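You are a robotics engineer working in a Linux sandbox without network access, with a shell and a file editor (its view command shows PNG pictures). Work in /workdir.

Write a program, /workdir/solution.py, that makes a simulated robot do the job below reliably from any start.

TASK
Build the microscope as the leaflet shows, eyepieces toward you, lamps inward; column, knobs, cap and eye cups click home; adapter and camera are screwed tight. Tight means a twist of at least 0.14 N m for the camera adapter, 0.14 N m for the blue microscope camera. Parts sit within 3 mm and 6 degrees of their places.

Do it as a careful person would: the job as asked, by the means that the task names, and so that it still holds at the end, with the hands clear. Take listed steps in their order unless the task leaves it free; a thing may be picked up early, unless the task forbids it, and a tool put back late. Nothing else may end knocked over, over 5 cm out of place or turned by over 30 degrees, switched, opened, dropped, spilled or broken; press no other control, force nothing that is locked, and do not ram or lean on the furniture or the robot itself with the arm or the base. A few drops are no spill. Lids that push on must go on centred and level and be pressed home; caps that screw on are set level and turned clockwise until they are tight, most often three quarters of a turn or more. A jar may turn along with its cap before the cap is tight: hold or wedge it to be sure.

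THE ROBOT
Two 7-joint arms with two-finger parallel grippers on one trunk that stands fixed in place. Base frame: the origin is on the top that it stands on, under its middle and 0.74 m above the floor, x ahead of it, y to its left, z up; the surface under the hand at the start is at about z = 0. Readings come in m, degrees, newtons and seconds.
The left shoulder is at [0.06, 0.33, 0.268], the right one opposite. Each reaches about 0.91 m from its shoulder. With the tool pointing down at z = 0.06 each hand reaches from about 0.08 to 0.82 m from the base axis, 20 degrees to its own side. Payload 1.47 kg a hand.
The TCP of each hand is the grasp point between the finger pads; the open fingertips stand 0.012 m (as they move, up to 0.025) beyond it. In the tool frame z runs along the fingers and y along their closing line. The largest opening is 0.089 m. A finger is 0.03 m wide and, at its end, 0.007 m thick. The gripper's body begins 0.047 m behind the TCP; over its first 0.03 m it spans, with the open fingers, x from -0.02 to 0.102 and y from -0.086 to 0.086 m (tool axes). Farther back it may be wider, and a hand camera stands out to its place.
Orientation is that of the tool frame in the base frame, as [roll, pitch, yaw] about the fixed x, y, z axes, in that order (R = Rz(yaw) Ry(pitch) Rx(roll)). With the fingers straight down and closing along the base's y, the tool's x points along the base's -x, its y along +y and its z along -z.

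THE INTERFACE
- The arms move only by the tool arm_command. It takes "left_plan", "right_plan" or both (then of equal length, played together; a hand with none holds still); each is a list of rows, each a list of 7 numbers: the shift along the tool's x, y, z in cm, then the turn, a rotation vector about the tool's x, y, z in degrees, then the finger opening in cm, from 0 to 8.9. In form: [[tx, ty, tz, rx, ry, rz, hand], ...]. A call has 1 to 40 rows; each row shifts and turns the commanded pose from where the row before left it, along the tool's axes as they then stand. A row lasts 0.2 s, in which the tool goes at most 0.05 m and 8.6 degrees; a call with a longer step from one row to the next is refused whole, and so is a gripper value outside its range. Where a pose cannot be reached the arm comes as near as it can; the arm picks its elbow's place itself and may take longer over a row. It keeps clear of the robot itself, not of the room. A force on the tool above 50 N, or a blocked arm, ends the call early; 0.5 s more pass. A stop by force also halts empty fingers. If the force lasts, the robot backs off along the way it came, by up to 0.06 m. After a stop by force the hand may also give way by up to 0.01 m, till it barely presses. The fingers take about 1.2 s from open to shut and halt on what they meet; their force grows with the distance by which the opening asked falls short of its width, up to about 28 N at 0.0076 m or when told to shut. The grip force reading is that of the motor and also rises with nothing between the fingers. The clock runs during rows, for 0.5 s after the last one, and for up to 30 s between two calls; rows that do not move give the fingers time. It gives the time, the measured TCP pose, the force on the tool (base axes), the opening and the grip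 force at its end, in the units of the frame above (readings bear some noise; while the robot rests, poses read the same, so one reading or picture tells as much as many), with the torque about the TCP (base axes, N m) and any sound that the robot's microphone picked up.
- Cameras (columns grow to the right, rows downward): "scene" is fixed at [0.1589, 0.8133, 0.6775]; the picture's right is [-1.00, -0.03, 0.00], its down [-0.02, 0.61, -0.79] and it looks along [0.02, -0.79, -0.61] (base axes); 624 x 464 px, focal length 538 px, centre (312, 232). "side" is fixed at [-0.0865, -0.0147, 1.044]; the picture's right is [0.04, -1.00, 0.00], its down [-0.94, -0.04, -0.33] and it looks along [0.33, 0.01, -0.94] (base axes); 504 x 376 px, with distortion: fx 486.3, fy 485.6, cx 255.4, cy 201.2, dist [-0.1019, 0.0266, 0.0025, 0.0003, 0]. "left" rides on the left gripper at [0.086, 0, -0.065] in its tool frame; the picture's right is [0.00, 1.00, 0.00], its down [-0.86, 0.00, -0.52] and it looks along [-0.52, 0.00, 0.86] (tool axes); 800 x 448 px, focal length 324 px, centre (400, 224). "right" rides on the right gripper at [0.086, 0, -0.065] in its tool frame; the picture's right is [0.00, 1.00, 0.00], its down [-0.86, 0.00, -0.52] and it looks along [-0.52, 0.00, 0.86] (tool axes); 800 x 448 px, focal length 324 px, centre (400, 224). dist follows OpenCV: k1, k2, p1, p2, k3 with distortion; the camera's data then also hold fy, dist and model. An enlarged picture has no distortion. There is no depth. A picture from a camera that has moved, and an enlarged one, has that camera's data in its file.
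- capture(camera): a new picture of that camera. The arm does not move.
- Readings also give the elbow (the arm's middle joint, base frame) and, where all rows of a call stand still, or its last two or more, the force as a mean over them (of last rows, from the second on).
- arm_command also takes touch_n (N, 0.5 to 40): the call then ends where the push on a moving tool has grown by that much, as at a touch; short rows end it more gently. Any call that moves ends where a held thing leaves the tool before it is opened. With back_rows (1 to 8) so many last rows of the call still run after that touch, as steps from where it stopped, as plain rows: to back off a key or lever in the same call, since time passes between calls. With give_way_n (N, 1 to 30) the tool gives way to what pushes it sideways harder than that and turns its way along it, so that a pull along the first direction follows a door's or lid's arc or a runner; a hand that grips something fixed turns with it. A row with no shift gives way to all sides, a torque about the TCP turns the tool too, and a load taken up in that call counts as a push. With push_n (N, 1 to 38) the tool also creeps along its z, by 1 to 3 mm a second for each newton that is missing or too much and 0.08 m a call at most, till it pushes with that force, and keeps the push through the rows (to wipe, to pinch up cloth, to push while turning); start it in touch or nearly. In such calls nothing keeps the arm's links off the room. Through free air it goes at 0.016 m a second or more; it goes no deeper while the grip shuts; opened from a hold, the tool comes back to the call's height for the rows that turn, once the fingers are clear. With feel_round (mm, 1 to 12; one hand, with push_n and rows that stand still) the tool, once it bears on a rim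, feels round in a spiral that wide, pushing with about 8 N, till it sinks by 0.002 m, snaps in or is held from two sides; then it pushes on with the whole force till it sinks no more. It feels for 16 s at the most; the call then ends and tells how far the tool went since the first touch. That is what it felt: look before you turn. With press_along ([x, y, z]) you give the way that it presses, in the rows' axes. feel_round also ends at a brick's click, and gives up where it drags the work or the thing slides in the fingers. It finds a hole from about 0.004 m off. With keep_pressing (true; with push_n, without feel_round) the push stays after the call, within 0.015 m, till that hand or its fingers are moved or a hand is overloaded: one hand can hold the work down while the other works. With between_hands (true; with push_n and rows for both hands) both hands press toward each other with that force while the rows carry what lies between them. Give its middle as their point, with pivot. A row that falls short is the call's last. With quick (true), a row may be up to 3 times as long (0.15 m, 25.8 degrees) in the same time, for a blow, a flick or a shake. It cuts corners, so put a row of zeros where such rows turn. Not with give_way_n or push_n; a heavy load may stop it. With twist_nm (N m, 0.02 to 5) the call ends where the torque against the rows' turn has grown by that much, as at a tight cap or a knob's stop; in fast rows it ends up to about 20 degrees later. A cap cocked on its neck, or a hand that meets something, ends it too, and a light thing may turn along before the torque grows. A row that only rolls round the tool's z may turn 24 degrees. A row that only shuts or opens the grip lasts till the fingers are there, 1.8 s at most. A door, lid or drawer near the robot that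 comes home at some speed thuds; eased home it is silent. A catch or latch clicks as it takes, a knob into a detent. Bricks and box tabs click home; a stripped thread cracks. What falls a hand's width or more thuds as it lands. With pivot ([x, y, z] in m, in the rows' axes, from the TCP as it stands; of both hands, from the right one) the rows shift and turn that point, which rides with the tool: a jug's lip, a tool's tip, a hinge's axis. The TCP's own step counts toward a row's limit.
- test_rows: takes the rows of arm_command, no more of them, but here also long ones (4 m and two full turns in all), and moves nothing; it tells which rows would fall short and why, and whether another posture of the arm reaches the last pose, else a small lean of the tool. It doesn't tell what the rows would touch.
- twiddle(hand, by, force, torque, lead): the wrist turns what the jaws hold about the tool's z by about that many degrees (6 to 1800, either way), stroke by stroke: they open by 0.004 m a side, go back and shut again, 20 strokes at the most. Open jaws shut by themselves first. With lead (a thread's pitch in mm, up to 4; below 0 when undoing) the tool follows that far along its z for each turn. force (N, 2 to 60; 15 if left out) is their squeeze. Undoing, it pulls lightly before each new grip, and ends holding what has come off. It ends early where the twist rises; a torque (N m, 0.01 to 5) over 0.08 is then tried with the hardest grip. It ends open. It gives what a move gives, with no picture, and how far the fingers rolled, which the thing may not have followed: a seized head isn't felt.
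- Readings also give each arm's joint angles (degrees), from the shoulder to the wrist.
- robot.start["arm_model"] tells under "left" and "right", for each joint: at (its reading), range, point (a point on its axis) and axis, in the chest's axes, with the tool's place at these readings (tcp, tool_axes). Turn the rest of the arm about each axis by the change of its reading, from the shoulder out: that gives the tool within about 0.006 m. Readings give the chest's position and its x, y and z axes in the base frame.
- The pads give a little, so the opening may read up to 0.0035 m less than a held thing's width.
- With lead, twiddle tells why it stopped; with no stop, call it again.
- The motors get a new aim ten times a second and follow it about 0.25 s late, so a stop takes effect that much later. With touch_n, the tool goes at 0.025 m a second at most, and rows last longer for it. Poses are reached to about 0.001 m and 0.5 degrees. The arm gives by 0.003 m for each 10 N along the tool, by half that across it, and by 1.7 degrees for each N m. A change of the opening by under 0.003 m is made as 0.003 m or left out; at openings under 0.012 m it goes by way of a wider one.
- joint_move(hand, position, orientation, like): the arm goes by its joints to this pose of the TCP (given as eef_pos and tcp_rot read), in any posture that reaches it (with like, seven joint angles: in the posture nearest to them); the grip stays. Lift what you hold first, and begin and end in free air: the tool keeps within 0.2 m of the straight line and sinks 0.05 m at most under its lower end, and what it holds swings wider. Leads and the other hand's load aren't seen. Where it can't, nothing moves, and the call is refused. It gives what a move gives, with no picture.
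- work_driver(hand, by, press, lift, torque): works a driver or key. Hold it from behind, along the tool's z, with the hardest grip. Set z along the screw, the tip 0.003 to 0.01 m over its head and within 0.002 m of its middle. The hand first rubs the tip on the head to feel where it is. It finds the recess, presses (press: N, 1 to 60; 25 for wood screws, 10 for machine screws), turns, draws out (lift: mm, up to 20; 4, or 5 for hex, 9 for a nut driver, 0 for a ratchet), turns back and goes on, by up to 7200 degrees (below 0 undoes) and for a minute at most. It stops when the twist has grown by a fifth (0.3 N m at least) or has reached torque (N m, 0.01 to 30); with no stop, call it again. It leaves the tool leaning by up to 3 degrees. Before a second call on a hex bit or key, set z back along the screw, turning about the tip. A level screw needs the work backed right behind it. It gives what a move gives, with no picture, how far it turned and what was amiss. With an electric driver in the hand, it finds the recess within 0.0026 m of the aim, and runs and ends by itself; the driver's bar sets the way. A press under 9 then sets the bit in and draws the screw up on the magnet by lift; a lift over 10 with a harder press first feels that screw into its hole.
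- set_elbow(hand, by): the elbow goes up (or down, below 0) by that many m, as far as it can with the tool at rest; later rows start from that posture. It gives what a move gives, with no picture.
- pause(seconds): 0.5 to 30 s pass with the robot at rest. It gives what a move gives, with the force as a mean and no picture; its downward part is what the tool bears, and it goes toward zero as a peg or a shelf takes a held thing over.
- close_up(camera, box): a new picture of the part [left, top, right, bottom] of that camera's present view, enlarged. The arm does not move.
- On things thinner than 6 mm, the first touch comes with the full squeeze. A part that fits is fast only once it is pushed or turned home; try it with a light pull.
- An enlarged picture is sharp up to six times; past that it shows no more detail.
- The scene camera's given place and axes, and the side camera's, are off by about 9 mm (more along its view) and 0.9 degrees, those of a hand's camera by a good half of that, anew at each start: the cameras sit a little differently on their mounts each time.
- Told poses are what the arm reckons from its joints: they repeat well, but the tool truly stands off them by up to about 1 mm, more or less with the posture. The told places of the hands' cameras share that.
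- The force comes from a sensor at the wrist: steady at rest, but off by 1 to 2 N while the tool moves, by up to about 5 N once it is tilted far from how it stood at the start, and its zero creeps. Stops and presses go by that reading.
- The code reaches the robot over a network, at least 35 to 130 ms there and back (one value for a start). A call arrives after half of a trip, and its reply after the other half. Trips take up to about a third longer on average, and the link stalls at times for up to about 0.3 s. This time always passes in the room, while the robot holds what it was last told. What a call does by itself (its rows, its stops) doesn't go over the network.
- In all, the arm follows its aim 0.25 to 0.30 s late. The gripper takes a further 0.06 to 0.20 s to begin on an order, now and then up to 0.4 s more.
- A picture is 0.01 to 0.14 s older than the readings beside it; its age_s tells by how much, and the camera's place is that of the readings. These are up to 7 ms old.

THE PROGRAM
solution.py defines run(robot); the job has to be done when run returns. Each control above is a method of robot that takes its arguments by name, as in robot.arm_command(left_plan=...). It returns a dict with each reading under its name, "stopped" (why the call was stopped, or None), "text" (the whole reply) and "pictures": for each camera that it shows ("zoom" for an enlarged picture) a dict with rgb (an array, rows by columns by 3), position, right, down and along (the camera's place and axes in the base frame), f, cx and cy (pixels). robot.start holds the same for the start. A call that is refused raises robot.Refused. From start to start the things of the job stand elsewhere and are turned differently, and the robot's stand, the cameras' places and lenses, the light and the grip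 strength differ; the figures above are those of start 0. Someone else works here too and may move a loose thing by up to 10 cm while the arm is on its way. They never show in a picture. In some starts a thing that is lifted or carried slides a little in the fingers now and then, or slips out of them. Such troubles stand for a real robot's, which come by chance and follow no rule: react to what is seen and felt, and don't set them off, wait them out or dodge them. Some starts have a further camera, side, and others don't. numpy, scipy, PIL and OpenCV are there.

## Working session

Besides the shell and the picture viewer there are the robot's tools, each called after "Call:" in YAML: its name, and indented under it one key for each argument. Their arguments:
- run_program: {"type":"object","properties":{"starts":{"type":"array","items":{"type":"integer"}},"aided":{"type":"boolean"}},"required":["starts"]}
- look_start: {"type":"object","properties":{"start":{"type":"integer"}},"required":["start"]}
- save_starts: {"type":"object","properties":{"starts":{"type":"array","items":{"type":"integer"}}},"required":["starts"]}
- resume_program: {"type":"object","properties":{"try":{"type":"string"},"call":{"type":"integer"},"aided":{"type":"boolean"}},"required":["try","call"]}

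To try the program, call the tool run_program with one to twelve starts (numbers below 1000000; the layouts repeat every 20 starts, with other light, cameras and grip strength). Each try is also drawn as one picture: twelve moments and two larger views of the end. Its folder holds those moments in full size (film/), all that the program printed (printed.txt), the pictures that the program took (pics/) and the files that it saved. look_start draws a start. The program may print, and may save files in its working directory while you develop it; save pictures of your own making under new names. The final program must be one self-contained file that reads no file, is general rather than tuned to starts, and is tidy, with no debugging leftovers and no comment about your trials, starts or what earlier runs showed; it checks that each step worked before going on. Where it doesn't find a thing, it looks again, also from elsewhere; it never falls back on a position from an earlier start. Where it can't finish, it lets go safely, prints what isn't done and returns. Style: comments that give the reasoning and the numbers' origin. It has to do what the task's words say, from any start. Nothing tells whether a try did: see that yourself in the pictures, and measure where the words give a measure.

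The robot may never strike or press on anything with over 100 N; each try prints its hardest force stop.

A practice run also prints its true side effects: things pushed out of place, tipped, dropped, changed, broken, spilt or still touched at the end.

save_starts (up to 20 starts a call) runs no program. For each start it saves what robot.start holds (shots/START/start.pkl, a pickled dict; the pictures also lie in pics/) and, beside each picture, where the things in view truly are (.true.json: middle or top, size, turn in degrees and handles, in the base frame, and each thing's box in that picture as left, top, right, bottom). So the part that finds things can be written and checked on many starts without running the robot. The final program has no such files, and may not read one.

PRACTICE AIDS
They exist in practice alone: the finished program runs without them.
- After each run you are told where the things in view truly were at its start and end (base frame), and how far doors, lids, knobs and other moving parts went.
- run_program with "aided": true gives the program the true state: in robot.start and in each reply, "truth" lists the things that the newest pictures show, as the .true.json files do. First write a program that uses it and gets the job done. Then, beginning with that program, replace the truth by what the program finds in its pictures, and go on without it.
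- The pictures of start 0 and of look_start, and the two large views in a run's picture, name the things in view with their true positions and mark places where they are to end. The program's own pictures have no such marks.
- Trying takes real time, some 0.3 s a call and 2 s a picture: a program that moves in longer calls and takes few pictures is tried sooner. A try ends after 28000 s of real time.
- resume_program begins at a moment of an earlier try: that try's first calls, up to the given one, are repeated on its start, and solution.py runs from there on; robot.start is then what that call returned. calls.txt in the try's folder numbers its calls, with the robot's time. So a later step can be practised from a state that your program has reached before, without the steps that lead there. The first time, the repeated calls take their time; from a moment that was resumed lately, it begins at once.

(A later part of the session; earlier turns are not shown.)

```bash
cd /workdir; awk '$1>=194 && $1<=202' runs/047_start19/log.txt | cut -c1-420; cat dev/v.py | head -40; python3 dev/v.py raw 047_start19 82 84 86 88 104 106; cat src/p6_search.py
```

```text
194    l 1  t404 p [297.6  47.5  65.5] y-95 F [0.4 0.  0.3] M [-0.01, 0.06, 0.01] w24.8    
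195    l 5  t406 p [297.7  47.4 136.2] y-95 F [0.4 0.1 0.2] M [-0.02, 0.06, 0.01] w24.8    
196 SEE base [196] True met [0.78, 0.78, 0.26, 0.34, 0.49, 0.78] moved [-0.3 -0.2 -0.   0.  -0.  -0. ] at [260.2  90.3  24.    0.   -0.   -0.1]
196 SEE stage clip [196] True met [0.94] moved [ 0.8 -1.2 -0.6  0.4  0.4  0.3] at [298.5  56.5  24.4   0.5   0.3 -34.7]
196 FIT None [ 0.1  0.4 -0.6  0.4  0.4  0.4] 
196 ===== 2 left clip real 612
196 CHOSE left lean 11/11 w 13 yaw 180 to 90 1.1s
196 CHOSE right lean 25/60 w 13 yaw 88 to 125 3.8s
196 CHOSE left lean 54/30 w 13 yaw -53 to -55 2.6s
196 CHOSE right lean 11/11 w 13 yaw 180 to -45 0.4s
197    l swing  t422 p [299.4 620.2 349.7] y50 F [ 0.1 -0.3  0.1] M [0.05, 0.02, 0.0] w24.8 q [-49 -20  -1 117   0  83   0]  
198    r 1  t423 p [ 430.4 -359.8  399.7] y0 F [-0.1  0.2  0.3] M [-0.01, -0.01, 0.01] w21.2    
199    r swing  t428 p [ 457.7 -157.9  157.8] y180 F [0.2 0.2 0.3] M [-0.01, 0.03, 0.01] w21.2 q [  19    6    6  120   -3   65 -154]  ['LIKE [  25.    6.    0.  120.   -2.   65. -154.]']
200    r 4  t429 p [ 457.1 -158.1  118.2] y180 F [0.  0.1 0.3] M [0.01, 0.02, 0.0] w21.2    
201 SEE stage clip [201] True met [0.34, 0.32, 0.31, 0.24, 0.0, 0.28, 0.36, 0.32, 0.29, 0.32, 0.29, 0.32, 0.31, 0.36, 0.29, 0.54, 0.31, 0.58, 0.31, 0.78] moved [ -3.    6.1   3.2  50.3  17.7 -17.9] at [ 431.5 -154.3   32.   -91.8   82.7  -78.2]
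202    r 24 {'touch_n': 6} t432 p [ 455.3 -161.4  103.2] y178 F [ 1.   1.2 -0.5] M [-0.07, 0.17, 0.11] w21.2    ['the right forearm leant on something, up to 389 N', 'HP of base, trunk or arm so far: 368 N', 'stopped in row 9 (right hand): the arm was blocked; the commanded pose is now the measured one']
"""v.py run n1 n2 ... : overlay of the fits on these shots"""
exec(open('/workdir/dev/off.py').read())
a=sys.argv[1:]; ims=[]; raw='raw' in a; crop='crop' in a
for x in a:
    if x in('raw','crop'): continue
    if not x.isdigit(): run=x; continue
    for s in shots_of(run,lambda n,m:n==int(x)):
        fits=dict(s.m['fits']); im=overlay(s,[] if raw else [(KINDS[k].model,p) for k,p in fits.items()],[(KINDS[k].model,p) for k,p in s.m['things'] if not(k in fits and norm(p[:3,3]-fits[k][:3,3])<15)]); ims.append(im[:,130:670] if crop else im)
sheet(ims,cols=3 if crop else 2)


def finger_edges(opening):
    """Each finger's outline as the camera sees it: its back, its tip, and its pad's end and far side."""
    tip, pad = fingertip(opening), opening / 2
    strokes = [((15.55, pad + 7.05, tip - 3), (15.55, pad + 7.05, tip - 16)),
               ((14.95, pad + 2, tip - 0.6), (14.95, pad + 6, tip - 0.6)),
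               ((-12, pad, tip), (12, pad, tip)),
               ((-15.25, pad, tip - 5), (-15.25, pad, tip - 32))]
    return Model(*[Stroke(*np.multiply(ends, (1, side, 1))) for ends in strokes for side in (1, -1)])


def finger_views(shots, back):
    """Views of the fingers for a fit. back(numbers) is the tool's pose in the camera's frame."""
    return [(shot, finger_edges(shot.width), back, ()) for shot in shots]


def rough_mount(shots):
    """Where the camera truly sits in the tool frame, by the fingers in these shots. It may be
    a centimetre off its told place, so the fit starts from many guesses."""
    def fitted(guess):
        views = finger_views(shots, lambda numbers: inv(guess @ twist(numbers)))
        numbers, met = fit(views, (5, 5, 8, 0.2, 0.2, 0.2), (5, 3, 2, 1, 1))
        return guess @ twist(numbers), met

    guesses = [MOUNT @ shift(*offset) for offset in itertools.product((-5, 0, 5), (-5, 0, 5), (-8, 0, 8))]
    return max(map(fitted, guesses), key=lambda found: found[1])[0]


def fine_mount(finger_shots, base_shots, base):
    """The same more closely: the fingers tell the camera's place, and the base, seen from all round and
    from near and far, tells which way it looks and its zoom. Gives the share of the edges met as well."""
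    mount = rough_mount(finger_shots)

    def back(numbers):
        return np.diag([1 + numbers[6], 1 + numbers[6], 1, 1]) @ inv(mount @ twist(numbers[:6]))

    def base_in(shot):
        return lambda numbers: back(numbers) @ inv(shot.tool) @ base @ twist(numbers[7:])

    base_views = [(shot, BASE.model, base_in(shot), ()) for shot in base_shots]
    numbers, met = fit(finger_views(finger_shots, back) + base_views,
                       (2, 2, 2, 1, 1, 1, 0.01, 5, 5, 0.5, 0.1, 0.1, 2), (4, 3, 2, 1, 0.5, 0.5))
    return mount @ twist(numbers[:6]), 1 + numbers[6], met


class Overview:
    """Several wide shots laid over each other as level slices through the room. An edge stands
    out only in the slice at its true height, which tells tall things from flat ones and from print."""
    CELL, BORDER = 1.5, 115   # the border, in cells, is as wide as the largest thing reaches

    def __init__(self, shots):
        self.shots, self.slices = shots, {}
        eyes = np.array([shot.camera[:2, 3] for shot in shots])
        self.low = eyes.min(0) - 200   # what lies farther from under the camera is seen too slanted
        self.size = tuple(int(side / self.CELL) for side in np.ptp(eyes, axis=0) + 400)
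        self.clear = [shot.clear() for shot in shots]

    def slice(self, z, tone=None):
        """How much of a tone there is at height z, or else the edges there. Each is a vector at
        twice its angle, so that either side may be the darker one, and of length 1 if it's clear."""
        if (z, tone) not in self.slices:
            total, count = 0, 0.3
            grid = shift(*self.low, z) @ np.diag([self.CELL, self.CELL, 1, 1])
            for shot, clear in zip(self.shots, self.clear):
                lens = np.c_[shot.focal * np.eye(3, 2), np.r_[shot.centre, 1]]
                warp = lens @ (inv(shot.camera) @ grid)[:3, [0, 1, 3]]
                image, seen = (cv2.warpPerspective(layer.astype(np.float32), warp, self.size,
                                                   flags=cv2.INTER_LINEAR | cv2.WARP_INVERSE_MAP)
                               for layer in (shot.image if tone is None else shot.tones[tone], clear))
                seen = cv2.erode(seen, np.ones((5, 5)))
                if tone is None:
                    dx, dy = (cv2.Sobel(image, -1, *order, scale=1 / 8) for order in ((1, 0), (0, 1)))
                    image = np.array([(dy * dy - dx * dx).sum(2), -2 * (dx * dy).sum(2)])
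                    image /= (dx * dx + dy * dy).sum(2) + 0.05 ** 2
                total, count = total + image * seen, count + seen
            layers = (total / count).reshape(-1, *self.size[::-1])
            self.slices[z, tone] = np.pad(layers, [(0, 0)] + [(self.BORDER,) * 2] * 2)
        return self.slices[z, tone]

    def guesses(self, model, rest, repeat):
        """Yields (score, the share of its top that has the right tone, pose) for a thing that
        rests like this on the level, the likeliest first."""
        above = apply(inv(rest), (0, 0, 1e4))
        edges, ways = model.outline(above, 2.0)
        edges, ways = apply(rest, edges), ways @ rest[:3, :3].T
        edges = [(point, way) for point, way in zip(edges, ways) if abs(way[2]) < 0.9]
        edges, faces = edges[::len(edges) // 120 + 1], []
        for shape in model.solids:
            points = apply(shape.at, shape.skin(3))
            points = points[~model.hides(above, points + 1.5 * above / norm(above), -1)]
            if shape.tone is not None:   # small shapes get more than their share: they tell the way round
                faces += [(point, shape.tone) for point in apply(rest, points[::int(len(points) ** 0.5) + 1])]
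        reach = max(norm(point[:2]) for point, _ in edges)
        count = int(np.ceil(repeat / min(np.degrees(5 / reach), 15))) or 1   # its rim moves 5 mm at most
        best, turns, toned = np.zeros((3, *self.size[::-1]), np.float32)
        for yaw in np.arange(count) * repeat / count:
            spin, (shape, colour) = turn(z=yaw), np.zeros((2, *best.shape), np.float32)

            def add(total, point, tone, weights):
                x, y = np.round(apply(spin, point)[:2] / self.CELL).astype(int) + self.BORDER
                # Slices lie 8 mm apart: then shots from 130 mm apart agree within a cell.
                for layer, weight in zip(self.slice(8 * round(point[2] / 8), tone), weights):
                    cv2.scaleAdd(layer[y:y + self.size[1], x:x + self.size[0]], weight, total, total)

            for point, way in edges:
                angle = 2 * (np.arctan2(way[1], way[0]) + np.radians(yaw))
                add(shape, point, None, np.array([np.cos(angle), np.sin(angle)]) / len(edges))
            for point, tone in faces:
                add(colour, point, tone, [1 / len(faces)])
            better = shape * colour > best
            best[better], turns[better], toned[better] = (shape * colour)[better], yaw, colour[better]
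        peaks = np.argwhere((best == cv2.dilate(best, np.ones((9, 9)))) & (best > 0.05))
        for row, column in peaks[np.argsort(-best[tuple(peaks.T)])]:
            place = self.low + self.CELL * np.array([column, row])
            yield best[row, column], toned[row, column], shift(*place) @ turn(z=turns[row, column]) @ rest

    def matches(self, kind, others, count, levels):
        """Yields (the share of edges met, that of the right tone, pose) for where a thing may stand,
        or may have fallen on one of these levels."""
        model, skin = kind.model, kind.model.skin(5)

        def likeliest(rest, number):
            guesses = self.guesses(model, rest, kind.repeat if abs(rest[2, 2]) > 0.999 else 360)
            return list(itertools.islice((g for g in guesses if clearance(apply(g[2], skin), others) > -4), number))

        def refined(pose, *more):   # a few edges that peep out from behind other things are no match
            in_full = sum(len(shot.outline(model, inv(shot.camera) @ pose)[0]) for shot in self.shots)
            frame = shift(*apply(pose, model.middle))
            return refine(model, pose, self.shots, frame, *more, in_full * 0.7 * bool(levels))

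        for _, toned, pose in likeliest(shift(z=kind.stand), 6 + 2 * count):
            hiding = others + [(kind.holder, pose)] if kind.holder else others
            pose, met = refined(pose, (3, 3, 1.5, 0.01, 0.01, 5), hiding, (4, 2, 1.5))
            pose[2, 3] = kind.stand   # its height is known better than it's seen from so far
            yield met, toned, pose
        fallen = [guess for level in levels for rest in kind.rests(level) for guess in likeliest(rest, 2)]
        for _, toned, pose in sorted(fallen, key=lambda guess: -guess[0])[:25]:
            pose, met = refined(pose, (4, 4, 4, 12, 12, 12), others, (6, 4, 3, 2, 1.5, 1))
            points = apply(pose, skin)
            if abs(points[:, 2].min() - 2) < 5 or abs(clearance(points - 3 * UP, others) + 3) < 4:   # it doesn't float
                yield 0.9 * met, toned, pose   # with six numbers free, a fit meets more by chance

    def find(self, kind, others, count=1, levels=(), doubted=lambda pose: False):
        """The poses of up to so many things of this kind, apart from the others. True matches score
        0.5 or more, and chance ones mostly under 0.4; less is made of one in a doubted pose."""
        skin, found = kind.model.skin(5), []
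        matches = [(met * (0.6 if doubted(pose) else 1), toned, pose)
                   for met, toned, pose in self.matches(kind, others, count, levels)]
        for met, toned, pose in sorted(matches, key=lambda match: -match[0] * min(match[1], 0.8)):
            apart = clearance(apply(pose, skin), [(kind.model, other) for other in found]) > -2
            if apart and met * min(toned / 0.6, 1) > 0.42:
                found.append(pose)
        return found[:count]
```

View /workdir/pics/a.png

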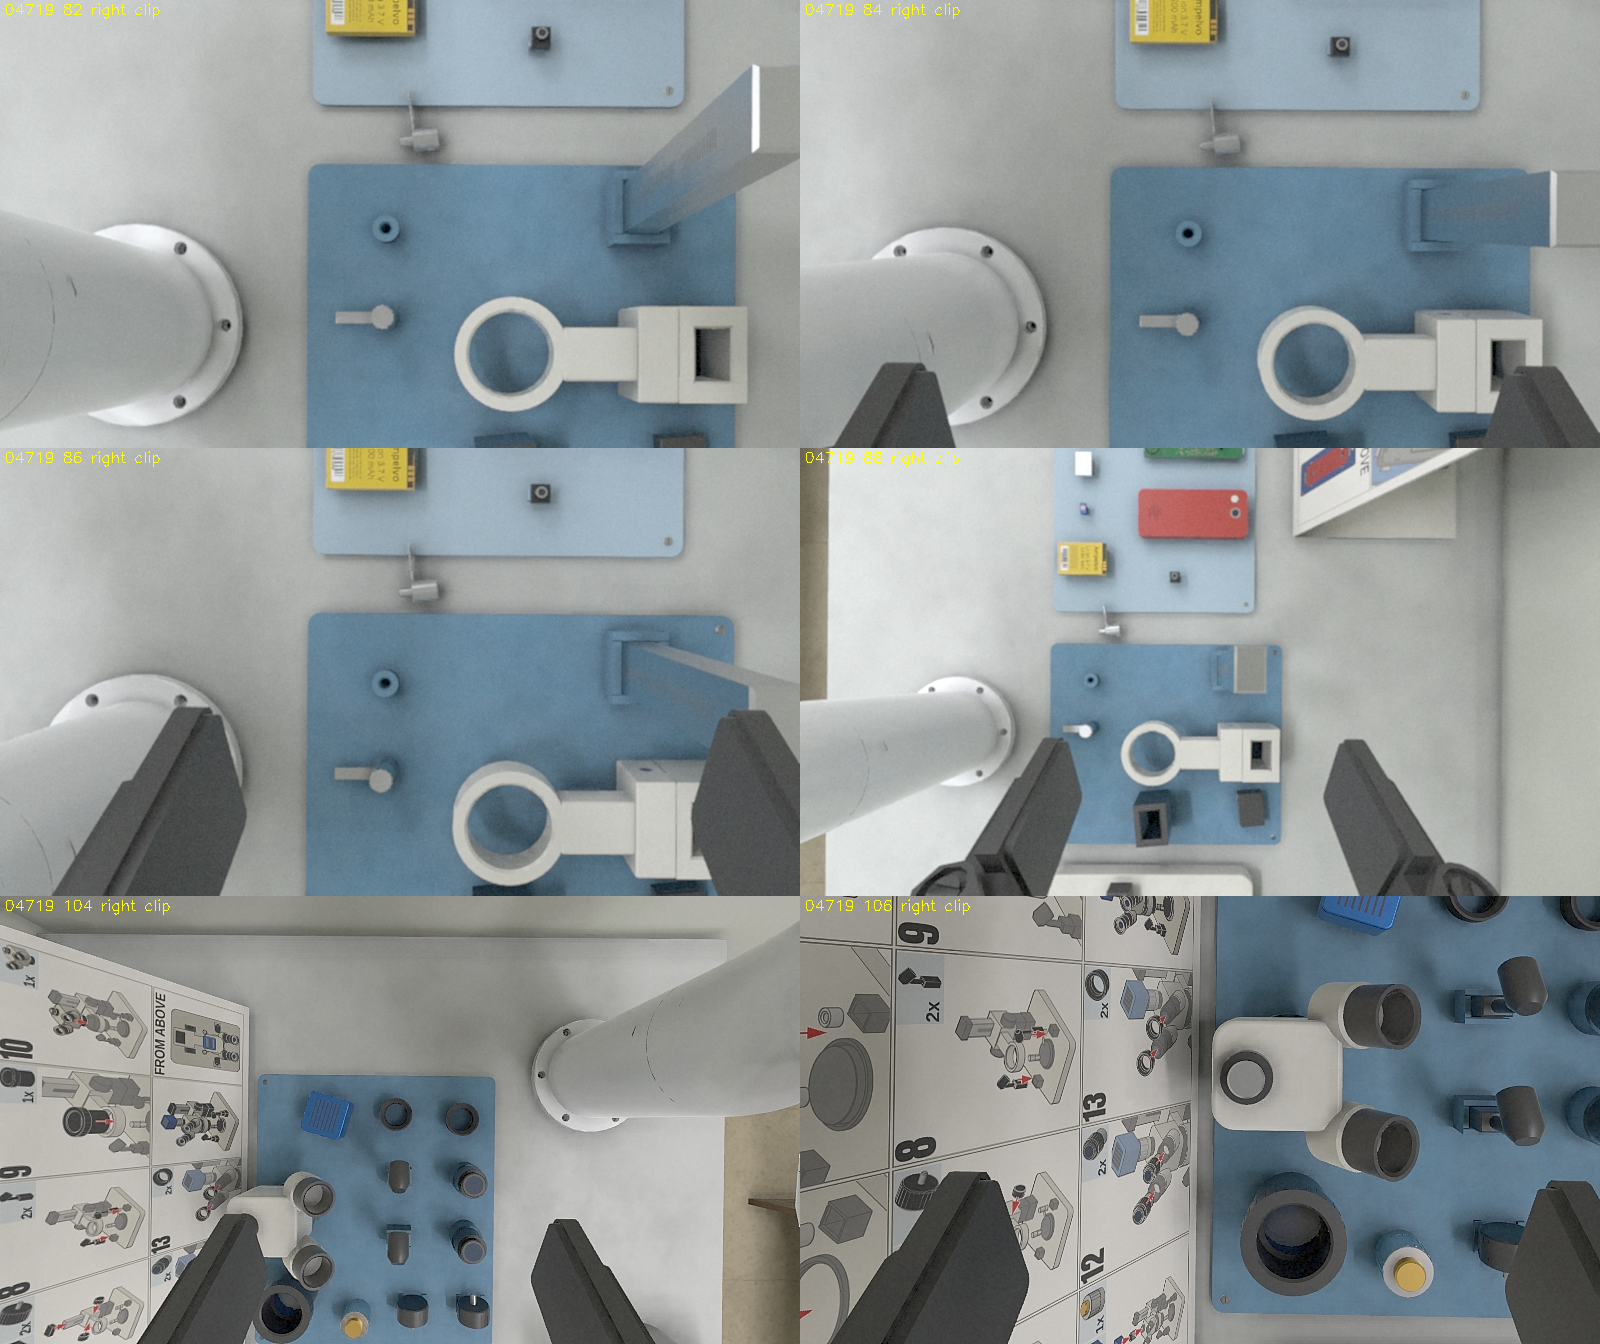

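```bash
cd /workdir; for r in $(ls runs | grep -E "^0(3[0-9]|4[01]|47)_"); do f=runs/$r/log.txt; [ -f $f ] || continue; echo "$r steps $(grep -c '=====' $f) | $(grep -E 'left the tool' $f | wc -l) lefts | $(grep -E 'PRINT' $f | grep -v 'no free way' | cut -d' ' -f3- | cut -c1-70 | uniq | head -6 | tr '\n' ';')"; done; grep -n "===== 14" runs/047_start121/log.txt; grep -E "leant|blocked" runs/047_start121/log.txt | head -3 | cut -c1-300
```

```text
030_start1 steps 13 | 1 lefts | The left clip: it is turned by 13 degrees.;The focus arm: it sits 3.6 mm and 2 degrees off.;The objective: it slipped out of the fingers.;The objective: not to be seen: objective lens.;FAILED objective Failure("the objective couldn't be fitted in 7 tries";
030_start3 steps 19 | 1 lefts | The left eye cup: it slipped out of the fingers.;The left eye cup: not to be seen: eye cup.;FAILED left eye cup Failure("the left eye cup couldn't be fitted in 7 ;
030_start4 steps 17 | 0 lefts | The stage plate: it isn't where it was seen.;The focus arm: it sticks 94 mm short of home.;The focus arm: it sticks 88 mm short of home.;The head: it sits 6.1 mm and 1 degrees off.;The left eyepiece: it isn't to be seen in its place.;The left eyepiece: there's no room to take it or to set it in.;
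030_start7 steps 19 | 2 lefts | The focus arm: it sits 2.6 mm and 1 degrees off.;The right eye cup: the left hand fell 26 mm short.;The right eye cup: the left hand fell 16 mm short.;done ['snap', 'snap', 'snap', 'snap', 'pop', 'snap', 'pop', 'snap', 'p;
031_start7 steps 4 | 0 lefts | done ['snap', 'snap', 'snap', 'snap', 'pop', 'snap', 'pop', 'snap', 'p;
032_start7 steps 0 | 0 lefts | ['snap', 'snap', 'snap', 'snap', 'pop', 'snap'];
033_start7 steps 2 | 1 lefts | The objective: it slipped in the fingers.;The objective: there's no room to take it or to set it in.;FAILED objective Failure("the objective couldn't be fitted in 8 tries";
034_start7 steps 8 | 0 lefts | The right eyepiece: the left hand fell 177 mm short.;The right eyepiece: the left hand fell 67 mm short.;done ['snap', 'snap', 'snap', 'snap', 'thud', 'pop', 'snap', 'pop', 's;
035_start7 steps 0 | 0 lefts | 
036_start7 steps 2 | 0 lefts | done ['snap', 'snap', 'snap', 'snap', 'thud'] [];
037_start1 steps 12 | 1 lefts | The stage plate: it slipped in the fingers.;The focus arm: it sticks 94 mm short of home.;The focus arm: it sits 3.7 mm and 1 degrees off.;The focus arm: it sticks 3 mm short of home.;The focus arm: it sits 4.4 mm and 1 degrees off.;The right lamp: it sticks 9 mm short of home.;
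037_start10 steps 12 | 0 lefts | The right lamp: it has fallen out of its place.;The right lamp: it isn't where it was seen.;The right lamp: there's no room to take it or to set it in.;FAILED right lamp Failure("the right lamp couldn't be fitted in 8 trie;
037_start12 steps 19 | 0 lefts | done ['snap', 'snap', 'snap', 'snap', 'snap', 'snap'] [];
037_start2 steps 18 | 0 lefts | The focus arm: it sticks 2 mm short of home.;The focus arm: it sticks 76 mm short of home.;The focus arm: it sticks 92 mm short of home.;The focus arm: it sticks 96 mm short of home.;The focus arm: it sticks 6 mm short of home.;The right eyepiece: the head isn't where it was.;
040_start1 steps 19 | 0 lefts | done ['snap', 'snap', 'snap', 'snap', 'pop', 'snap', 'snap', 'snap'] [;
040_start10 steps 19 | 0 lefts | The column: the left hand fell 12 mm short.;The column cap: it ends 16 mm from home.;The column cap: it ends 19 mm from home.;done ['snap', 'snap', 'snap', 'snap', 'snap', 'snap'] [];
040_start2 steps 4 | 2 lefts | The left clip: it slipped in the fingers.;The left clip: it isn't where it was seen.;The left clip: the fingers closed to 0 mm instead of 13.;The left clip: it isn't where it was seen.;The left clip: the hand met something on its way down.;The left clip: it isn't where it was seen.;
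040_start27 steps 17 | 0 lefts | The left eyepiece: the left hand fell 20 mm short.;The left eyepiece: the left hand fell 23 mm short.;The left eyepiece: the left hand fell 22 mm short.;The left eyepiece: the left hand fell 9 mm short.;The left eyepiece: the left hand fell 22 mm short.;The left eyepiece: the left hand fell 20 mm short.;
041_start13 steps 19 | 0 lefts | The right eye cup: the right arm was stopped on its way (stopped (righ;done ['snap', 'snap', 'snap', 'snap', 'snap', 'snap'] [];
041_start15 steps 19 | 0 lefts | The left clip: it is turned by 7 degrees.;done ['snap', 'snap', 'snap', 'snap', 'pop', 'snap', 'snap', 'snap', ';
041_start2 steps 19 | 2 lefts | The focus arm: it slipped in the fingers.;The objective: it slipped in the fingers.;done ['snap', 'snap', 'snap', 'snap', 'snap', 'snap'] [];
041_start27 steps 20 | 1 lefts | The right eye cup: the right arm was stopped on its way (stopped (righ;The right eye cup: it slipped in the fingers.;The right eye cup: it isn't where it was seen.;FAILED right eye cup Failure("the right eye cup couldn't be fitted in ;
047_start121 steps 16 | 0 lefts | The camera: the right arm was stopped on its way (stopped (right hand);FAILED camera Failure("the camera couldn't be fitted in 12 tries");
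047_start19 steps 4 | 1 lefts | The right clip: it slipped in the fingers.;The right clip: it is turned by 12 degrees.;The left clip: it isn't where it was seen.;FAILED left clip Failure("the left clip couldn't be fitted in 12 tries;
047_start208 steps 19 | 0 lefts | The camera: the right hand can't reach there.;done ['snap', 'snap', 'snap', 'snap', 'pop', 'snap', 'snap', 'snap', ';
047_start334 steps 16 | 0 lefts | The left clip: it is turned by 8 degrees.;The camera: the right hand fell 239 mm short.;The camera: the right arm was stopped on its way (stopped (right hand);The camera: the right hand fell 241 mm short.;The camera: the right hand fell 240 mm short.;The camera: the right hand fell 239 mm short.;
592:538 ===== 14 camera real 1942
618    r swing  t1209 p [274.3 101.5 681. ] y6 F [-1.6 -0.1  1.1] M [-0.14, 0.0, -0.22] w29.3 q [ 53 -27  -4 109  76  48  15] S[1 0 0] ['the right forearm leant on something, up to 85 N', 'HP of base, trunk or arm so far: 42 N', 'stopped (right hand): the arm was blocked (forearm on something outsid
618 PRINT The camera: the right arm was stopped on its way (stopped (right hand): the arm was blocked (forearm on something outside); the commanded pose is now the measured one).
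619    l 1  t1210 p [374.6 108.7 171.7] y90 F [-0.8 -0.7  0.4] M [0.1, -0.02, 0.12] w39.6    ['the right forearm leant on something, up to 20 N', 'HP of base, trunk or arm so far: 42 N']
```

```bash
cd /workdir; n=$(grep -E "leant|blocked" runs/047_start121/log.txt | head -1 | awk '{print $1}'); awk -v n=$n '$1>=n-22 && $1<=n+3' runs/047_start121/log.txt | cut -c1-260; sed -n 1,181p src/p3_kit.py
```

```text
596    r 2  t1155 p [279.3  86.6 272.3] y-170 F [-1.2 -2.4 14.3] M [-0.19, -0.18, 0.08] w42.0   S[ 10  -1 -14] 
597    r 2  t1156 p [279.3  86.6 272.2] y-172 F [-1.1 -2.3 13.8] M [-0.2, -0.18, 0.11] w42.0   S[ 10  -2 -14] 
598    r 2  t1157 p [279.2  86.7 272.2] y-174 F [-1.1 -2.8 14. ] M [-0.11, -0.16, 0.11] w42.0   S[ 10  -2 -14] 
599    r 2  t1158 p [279.4  86.9 272.2] y-176 F [-1.8 -2.8 13.9] M [0.02, -0.27, 0.12] w42.0   S[ 10  -2 -13] 
600    r 2  t1159 p [279.2  86.8 272.2] y-178 F [-1.6 -2.7 14.2] M [-0.18, -0.24, 0.14] w42.0   S[ 10  -2 -14] 
601    r 2  t1160 p [279.1  86.9 272.2] y180 F [-1.3 -2.8 13.6] M [-0.13, -0.24, 0.13] w42.0   S[ 11  -2 -14] 
602    r 2  t1161 p [279.1  86.8 272.2] y178 F [-1.4 -2.7 13.9] M [-0.17, -0.24, 0.18] w42.0   S[ 10  -1 -14] 
603    r 2  t1162 p [279.   86.9 272.2] y176 F [-1.1 -3.3 13.8] M [-0.09, -0.19, 0.21] w42.0   S[ 10  -1 -13] 
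604    r 3  t1163 p [279.   86.3 272.2] y176 F [-0.3 -0.5  9.9] M [0.03, -0.24, 0.11] w42.0   S[ 10  -1 -14] 
605    r 3  t1165 p [279.1  86.3 272.2] y176 F [ 0.  -0.9  8.5] M [0.06, -0.22, 0.09] w42.0   S[ 10  -1 -14] 
606    r 3  t1166 p [279.   86.2 272.3] y176 F [-1.  -0.4  5.6] M [0.14, -0.23, 0.06] w42.0   S[ 10  -1 -14] 
607    r 3  t1167 p [279.   86.1 272.3] y176 F [-0.8  0.   4.1] M [0.18, -0.22, 0.04] w42.0   S[ 10  -1 -14] 
608    r 3  t1168 p [279.1  85.7 272.3] y176 F [-0.4  1.4  2.9] M [0.27, -0.25, 0.02] w42.0   S[ 10  -1 -14] 
609    r 3  t1170 p [279.4  85.4 272.4] y175 F [-1.3 -0.2  1.2] M [0.19, -0.27, -0.02] w42.0   S[ 10  -1 -14] 
610    r 1  t1171 p [279.3  85.5 272.4] y175 F [-1.1 -0.4  0.9] M [0.06, -0.17, 0.0] w54.5   S[ 10  -1 -14] 
611    r 5  t1172 p [278.3  84.8 342.9] y175 F [-1.4 -0.6  0.6] M [0.1, -0.22, 0.0] w54.5   S[ 10  -1 -14] 
612 SEE camera adapter [612] True met [0.71, 0.0, 0.07, 0.71, 0.71, 0.71] moved [ 0.9 -2.  -0.  -0.  -0.  -0. ] at [281.4  85.7 206.7   0.1  -0.8  -8. ]
612 SEE microscope camera [612] True met [0.98] moved [-0.4 -0.   2.6  0.   0.3  0.2] at [280.1  85.6 235.3   0.1  -0.5  -4.4]
612 FIT None [-0.9 -0.2  2.7 -0.   0.3  3.6] head -8.0 0.0
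613    r swing  t1174 p [249.   90.3 364.9] y180 F [-0.6 -0.8  0. ] M [0.11, -0.11, -0.01] w54.5 q [  66   -3   -1   98    0   85 -114] S[ 10  -1 -13] 
614 SEE microscope head [614] True met [0.32, 0.3, 0.23, 0.47, 0.15, 0.18, 0.8, 0.14, 0.31, 0.09, 0.17, 0.12, 0.13, 0.15, 0.09, 0.11, 0.09, 0.11, 0.1, 0.8] moved [ 0.8  0.2  0.9 -0.   0.  -4.7] at [260.9  90.6 123.3   0.1  -0.8 -12.7]
614 SEE base [614] True met [0.83, 0.15, 0.35, 0.84, 0.46, 0.84] moved [ 1.4 -0.1 -0.  -0.   0.  -0.2] at [261.1  90.4  24.   -0.    0.   -0.2]
614 HEAD -12.5 0.2 True
615    l 3 {'keep_pressing': True, 'push_n': 16.821977406028257} t1178 p [374.8 108.6 171.8] y90 F [-10.    0.6  14. ] M [-0.15, 0.07, -0.06] w19.9 q [ -8  -1   8 152  82  78  29]  
616    r 1  t1179 p [248.9  90.2 364.6] y180 F [-0.9 -0.6  0.1] M [0.1, -0.13, -0.01] w29.3   S[ 10  -1 -14] 
617    r swing  t1207 p [346.2  39.3 524. ] y38 F [-1.7  0.1  0.2] M [-0.03, -0.18, -0.17] w29.3 q [ 22  -9   8  91  44  90 -11] S[  9  -1 -13] 
618    r swing  t1209 p [274.3 101.5 681. ] y6 F [-1.6 -0.1  1.1] M [-0.14, 0.0, -0.22] w29.3 q [ 53 -27  -4 109  76  48  15] S[1 0 0] ['the right forearm leant on something, up to 85 N', 'HP of base, trunk or arm so far: 42 N', 'stopped (right hand): the arm 
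618 PRINT The camera: the right arm was stopped on its way (stopped (right hand): the arm was blocked (forearm on something outside); the commanded pose is now the measured one).
619    l 1  t1210 p [374.6 108.7 171.7] y90 F [-0.8 -0.7  0.4] M [0.1, -0.02, 0.12] w39.6    ['the right forearm leant on something, up to 20 N', 'HP of base, trunk or arm so far: 42 N']
620    l 4  t1212 p [372.4 161.6 186.6] y90 F [-0.9 -1.   0.7] M [0.13, -0.03, 0.12] w39.6    ['the right forearm leant on something, up to 25 N', 'HP of base, trunk or arm so far: 42 N']
621    r swing  t1215 p [250.   90.4 364.2] y180 F [-1.5 -0.2  0.6] M [0.03, -0.22, 0.0] w29.3 q [  61   -3    5   98    0   85 -114]  ['the right forearm leant on something, up to 11 N', 'HP of base, trunk or arm so far: 42 N', 'LIKE [  66.   -3.    0.   98. 

# ----------------------------------------------------------------------------------------
# The kit. Sizes were measured from close-ups; how the parts go together is the leaflet's.
# A part's frame has its origin under its axis, z up and x as the built microscope's,
# whose x runs from the stage to the column.
# ----------------------------------------------------------------------------------------

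TRAY = 4.0   # the trays' thickness
X, Y, Z = facing_down(90), facing_down(), turn(x=90)   # tools that close along a part's three axes
ANY_WAY, LEANS = range(0, 360, 30), (0, 16, -16, 24, -24)
ANY_TURN, HALF_TURNS = [turn(z=yaw) for yaw in ANY_WAY], [turn(), turn(z=180)]


class Grasp:
    """A way to take a part: the tool's pose in the part's frame, the width between the pads,
    how much it is to be avoided, and how much wider the fingers open for it."""

    def __init__(self, tool, width, cost, spare=14):
        self.tool, self.width, self.cost = tool @ shift(z=-fingertip(width)), width, cost
        self.opening = width + spare


def grasps(yaws, width, tips, pad_x=0, leans=(0,)):
    """The fingertips go down to the height `tips`, and stand pad_x toward the camera's side.
    A leaning finger is raised till its lower corner is where its tip would be."""
    return [Grasp(shift(z=tips + PAD * abs(np.sin(np.radians(tilt)))) @ facing_down(yaw) @ shift(pad_x) @ turn(y=tilt),
                  width, (tilt / 15) ** 2) for yaw in yaws for tilt in leans]


def presses(width, top):
    """The ways to set the fingertips on a top at this height: flat, or with either corner."""
    return [press for pad_x, tilt in ((0, 0), (13, 24), (-13, -24))
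            for press in grasps(ANY_WAY, width, top, pad_x, [tilt])]


class Kind:
    def __init__(self, name, shapes, grasps=(), waists=(), repeat=360, spins=None, stand=0.0, holder=(), sunk=0,
                 sockets=(), stands=True, way=(0, 0, 1), sags=0.0, squeezed=0, rolls=None, gentle=8, drops=0,
                 slack=1.8, clicks_at=(), presses=()):
        self.name, self.model, self.grasps = name, Model(*shapes), grasps
        self.waists = waists                    # where it can be pinched from any slant: (closing, width, middle)
        self.repeat = repeat                    # it is the same again after this turn about z; 0 if round
        self.turns = [turn(z=angle) for angle in range(0, 360, repeat or 30)]
        self.spins = spins or self.turns        # the same, or turns about another axis
        self.stand = TRAY + stand               # its origin's height as it's laid out
        self.holder = Model(*holder) if holder else None
        self.sunk = sunk                        # how deep it stands in its holder
        self.sockets = sockets                  # the turns with which it fits there
        self.stands = stands                    # whether it stays up anywhere else
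        self.way = np.array(way, float)         # the way out of its seat
        self.sags = sags                        # by how many degrees it hangs forward there
        self.squeezed = squeezed                # what the fingers are told to shut to
        self.rolls = rolls                      # the frame of a round piece that may roll between the pads
        self.gentle = gentle                    # the push, in N, with which it's slid into its seat
        self.drops = drops                      # it's lowered to so far short of home
        self.slack = slack                      # it may be let go, or clicked, so far short of that
        self.clicks_at = clicks_at              # the pushes that are tried to click it
        self.presses = presses                  # how the fingertips can stand on it for that

    def resting(self, pose, level):
        """It's turned as in this pose, and rests on a level with its middle over the origin."""
        return shift(*-apply(pose, self.model.middle)[:2], level - apply(pose, self.model.skin(5))[:, 2].min()) @ pose

    def rests(self, level, tilts=(0, 30, 55, 85, 120, 180), step=45):
        """The ways in which it may lie on a level after a fall, or lean on something there."""
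        return [self.resting(turn(y=tilt) @ turn(z=spin), level)
                for tilt in tilts for spin in range(0, self.repeat if self.repeat and tilt % 180 else 1, step)]

    def righted(self, pose):
        """Of the poses in which it looks just the same, the most upright one."""
        return min((pose @ spin for spin in self.spins), key=lambda pose: round(lean(pose)))

    @functools.lru_cache
    def pinches(self, up):
        """The ways to take it from above, with the pads' middle or a corner, where `up` is that in its own axes."""
        tools = {}
        for (closing, width, middle), spin, side in itertools.product(self.waists, self.spins, (0, 180)):
            for tilt in range(0, 360, 15):
                tool = spin @ shift(*middle) @ closing @ turn(z=side) @ turn(y=tilt)
                if tool[:3, 2] @ up < -0.37 and abs(tool[:3, 1] @ up) < 0.2:   # it leans by 68 degrees at most
                    tools[tuple(tool.round(2).flat)] = tool, width
        pinches = []
        for tool, width in tools.values():
            pads = fingers(width).skin(4)
            for aside, deep in ((0, 12), (0, 6), (8, 6), (-8, 6), (0, 3), (9, 3), (-9, 3), (13, 3), (-13, 3)):
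                grasp = Grasp(tool @ shift(aside, 0, deep), width, 12 / deep - 1 + abs(aside) / 10, spare=8)
                if self.model.distance(apply(grasp.tool, pads)).min() > -0.5:   # they meet nothing wider
                    pinches.append(grasp)
        return pinches


BASE = Kind("base", [
    Box((-90, 140), 170, (-24, 0), PALE, edges=False),
    Round(34, (0, 4), edges=False), Rim(34, 4), Rim(34, 0), Rim(29.3, 0), Rim(29.3, 2.8),
    Box(36.3, 46.3, (0, 26), DARK, at=shift(113)),
    *[Box(24.5, 18.5, (0, 18), DARK, at=shift(-6, y)) for y in (68, -68)],
    *[Round(7, (0, 10), SHINY, at=shift(38, y)) for y in (34, -34)]], stand=20)

PLATE = Kind("stage plate", [Round(29, (0, 9.3), DARK)],
             grasps(ANY_WAY, 58, 5) + grasps(ANY_WAY, 58, 4.5, 11, (12, 22))
             + grasps(ANY_WAY, 58, 4.5, -11, (-12, -22)),
             [(Y, 58, (0, 0, 5))], repeat=0, slack=2.8)

CLIP = Kind("stage clip", [
    Round(3, (0, 9), SHINY), Round(6.5, (9, 24.8), SHINY), Box((-30, -5), 7, (9.6, 10.6), SHINY)],
    grasps(ANY_WAY, 13, 12.5, leans=LEANS), [(facing_down(yaw), 13, (0, 0, 20)) for yaw in range(0, 180, 15)],
    stand=2, holder=[Round(8, (-2, 9))], sunk=9, sockets=ANY_TURN, stands=False)

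COLUMN = Kind("column", [Box(20, 30, (0, 176.4), SHINY), Rim((17.3, 27), 178)], grasps((0, 180), 30, 138),
              [(Y, 30, (0, 0, 140)), (X, 20, (0, 0, 140))], repeat=180, holder=[Box(34, 44, (0, 26))], sunk=26,
              slack=3.5, clicks_at=(20, 27), presses=grasps(ANY_WAY, 0, 178))

SPACER = Kind("height spacer", [Box(34, 44, (0, 42), DARK), Rim((20.3, 30.3), 42, 1.2)],
              grasps((0, 180), 44, 20, 19, (-26, -30)) + grasps((90, 270), 34, 18, 23, (-26.5, -29, -32)),
              [(Y, 44, (0, 0, 24)), (X, 34, (0, 0, 24)), (Z, 42, (0, 0, 21))], repeat=180)

ARM = Kind("focus arm", [
    Box(38, 54, (0, 44), PALE), Rim((20.3, 30.3), 44, 1.2), Box((-42, -15), 54, (0, 44), PALE, edges=False),
    Box((-86, -38), 30.2, (21.5, 42.3), PALE, corner=3.5, soft=3.5),
    Round(32, (22, 42), PALE, bore=24, at=shift(-113)), Rim(24.1, 42, 1.5, shift(-113)),
    *[Rim(3.4, 0, at=shift(-30, y, 22) @ turn(x=90)) for y in (27, -27)]],
    grasps([180], 54, 22, 35), [(Y, 54, (-28, 0, 30)), (Z, 44, (-28, 0, 22))], sags=0.8)

CAP = Kind("column cap", [Box(28.2, 38, (0, 8.5), DARK), Box(28, 38.2, (8, 14), DARK, corner=2.3, soft=2.3),
                          Rim((22.7, 32.7), 0), Rim((20.3, 30.3), 0, -1.2)],
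           grasps((0, 180), 38, 2.5) + grasps((90, 270), 28, 2.5),
           [(Y, 38, (0, 0, 8)), (X, 28, (0, 0, 8)), (Z, 13, (0, 0, 6.6))],
           repeat=180, slack=4.5, clicks_at=(18, 25, 32), presses=grasps(ANY_WAY, 0, 14))

# A knob's origin is the middle of its inner face, and its pin points along -x.
ROLLED = [turn(x=angle) for angle in range(0, 360, 15)]
KNOB = Kind("focus knob", [Round(16.7, (0, 17.8), DARK, at=turn(y=90)), Round(2.9, (-10, 0), SHINY, at=turn(y=90))],
            grasps([0], 34, -6, PAD + 1.5), [(Y, 34, (9, 0, 0))], spins=ROLLED, stand=17,
            holder=[Box((-3, 21), 34, (-17, -11))], sunk=10, sockets=ROLLED[::2], way=(1, 0, 0), gentle=5, slack=3)

# A lamp shines along -x.
LAMP_HEAD = shift(1.8, 0, 77.2) @ turn(y=55)
LAMP = Kind("spot lamp", [
    Box(12, 18, (0, 35.2), DARK), Round(3.8, (35.2, 68), DARK),
    Round(10, (-26, -6), DARK, at=LAMP_HEAD), Round((10, 6), (-6, 0), DARK, at=LAMP_HEAD)],
    grasps([0], 20, 52, -6),
    [(Y, 20, (-11, 0, 68)), *[(closing, width, (0, 0, z)) for closing, width in ((X, 12), (Y, 18)) for z in (10, 29)]],
    holder=[Box(20.5, 26.6, (0, 20))], sunk=20, sockets=HALF_TURNS, stands=False, rolls=LAMP_HEAD @ shift(z=-13))

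# Its collar is low, so the fingertips reach 6 mm past it, and it slides that far into its ring when it's let go.
OBJECTIVE = Kind("objective lens", [Round(23.6, (0, 40), DARK), Round(29, (40, 52), DARK), Rim(20.2, 52, 1.5)],
                 grasps(ANY_WAY, 58, 34), [(Y, 58, (0, 0, 46)), (Z, 52, (0, 0, 26))], repeat=0, gentle=5, drops=7)

TUBES = {side: shift(-50, y, 91.7) @ turn(y=-35) for side, y in (("left", 31), ("right", -31))}   # their mouths
PORT = shift(22, 0, 84)
HEAD = Kind("microscope head", [
    Round(20, (0, 22), DARK), Box((-26.2, 40), 56, (22, 74.2), PALE, corner=11.7, soft=3.2),
    Round(12.8, (-10, 0), DARK, at=PORT), Round(9, (0, 5), SHINY, at=PORT),
    *[shape for at in TUBES.values() for shape in (
        Round(15.4, (-22, 0), DARK, at=at), Rim(11.8, 0, 1.5, at), Round(17, (-47.5, -22), PALE, at=at))]],
    grasps([0], 56, 40, 17), [(Y, 56, (18, 0, 48)), (X, 66, (7, 0, 34))],
    stand=2, holder=[Round(30, (-2, 22))], sunk=22, sockets=ANY_TURN, gentle=6)

ADAPTER = Kind("camera adapter", [Round(15, (0, 25.8), SHINY), Round(9, (25.8, 31.1), GOLD)],
               grasps(ANY_WAY, 30, 6), [(Y, 30, (0, 0, 15)), (Z, 31, (0, 0, 15.5))], repeat=0)

CAMERA = Kind("microscope camera", [
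    Round(15.7, (0, 8.1), SHINY), Box(41.4, 41.4, (8.1, 41.5), BLUE, corner=4.7, soft=1.8)],
    grasps((0, 90, 180, 270), 42, 16), [(Y, 42, (0, 0, 25)), (Z, 42, (0, 0, 21))], repeat=90)

EYEPIECE = Kind("eyepiece", [
    Round(11.6, (0, 21), SHINY), Round(15, (21, 41.8), DARK), Round(12, (41.8, 48), DARK, bore=9),
    Rim(11, 49), Rim(9, 49)],
    grasps(ANY_WAY, 30, 24, leans=LEANS), [(Y, 30, (0, 0, 35)), (Z, 49, (0, 0, 24))],
    repeat=0, stand=1, holder=[Round(17, (-1, 21))], sunk=22, sockets=ANY_TURN, gentle=5)

CUP = Kind("eye cup", [
    Round(16, (0, 9), DARK, bore=12.5), Round(18, (9, 18), DARK, bore=16), Rim(16.4, 18), Rim(12.6, 14.5),
    Rim(12.6, 0)],
    grasps(ANY_WAY, 36, 3, leans=LEANS), [(Y, 36, (0, 0, 12))], repeat=0,
    squeezed=33, gentle=3, slack=3, clicks_at=(13, 19),
    presses=presses(27, 18))

# In the order of the search: what is large or plain to tell comes first, and masks its place.
KIT = [BASE, ARM, HEAD, OBJECTIVE, PLATE, COLUMN, CAMERA, SPACER, CAP, ADAPTER,
       LAMP, LAMP, EYEPIECE, EYEPIECE, CUP, CUP, KNOB, KNOB, CLIP, CLIP]
```

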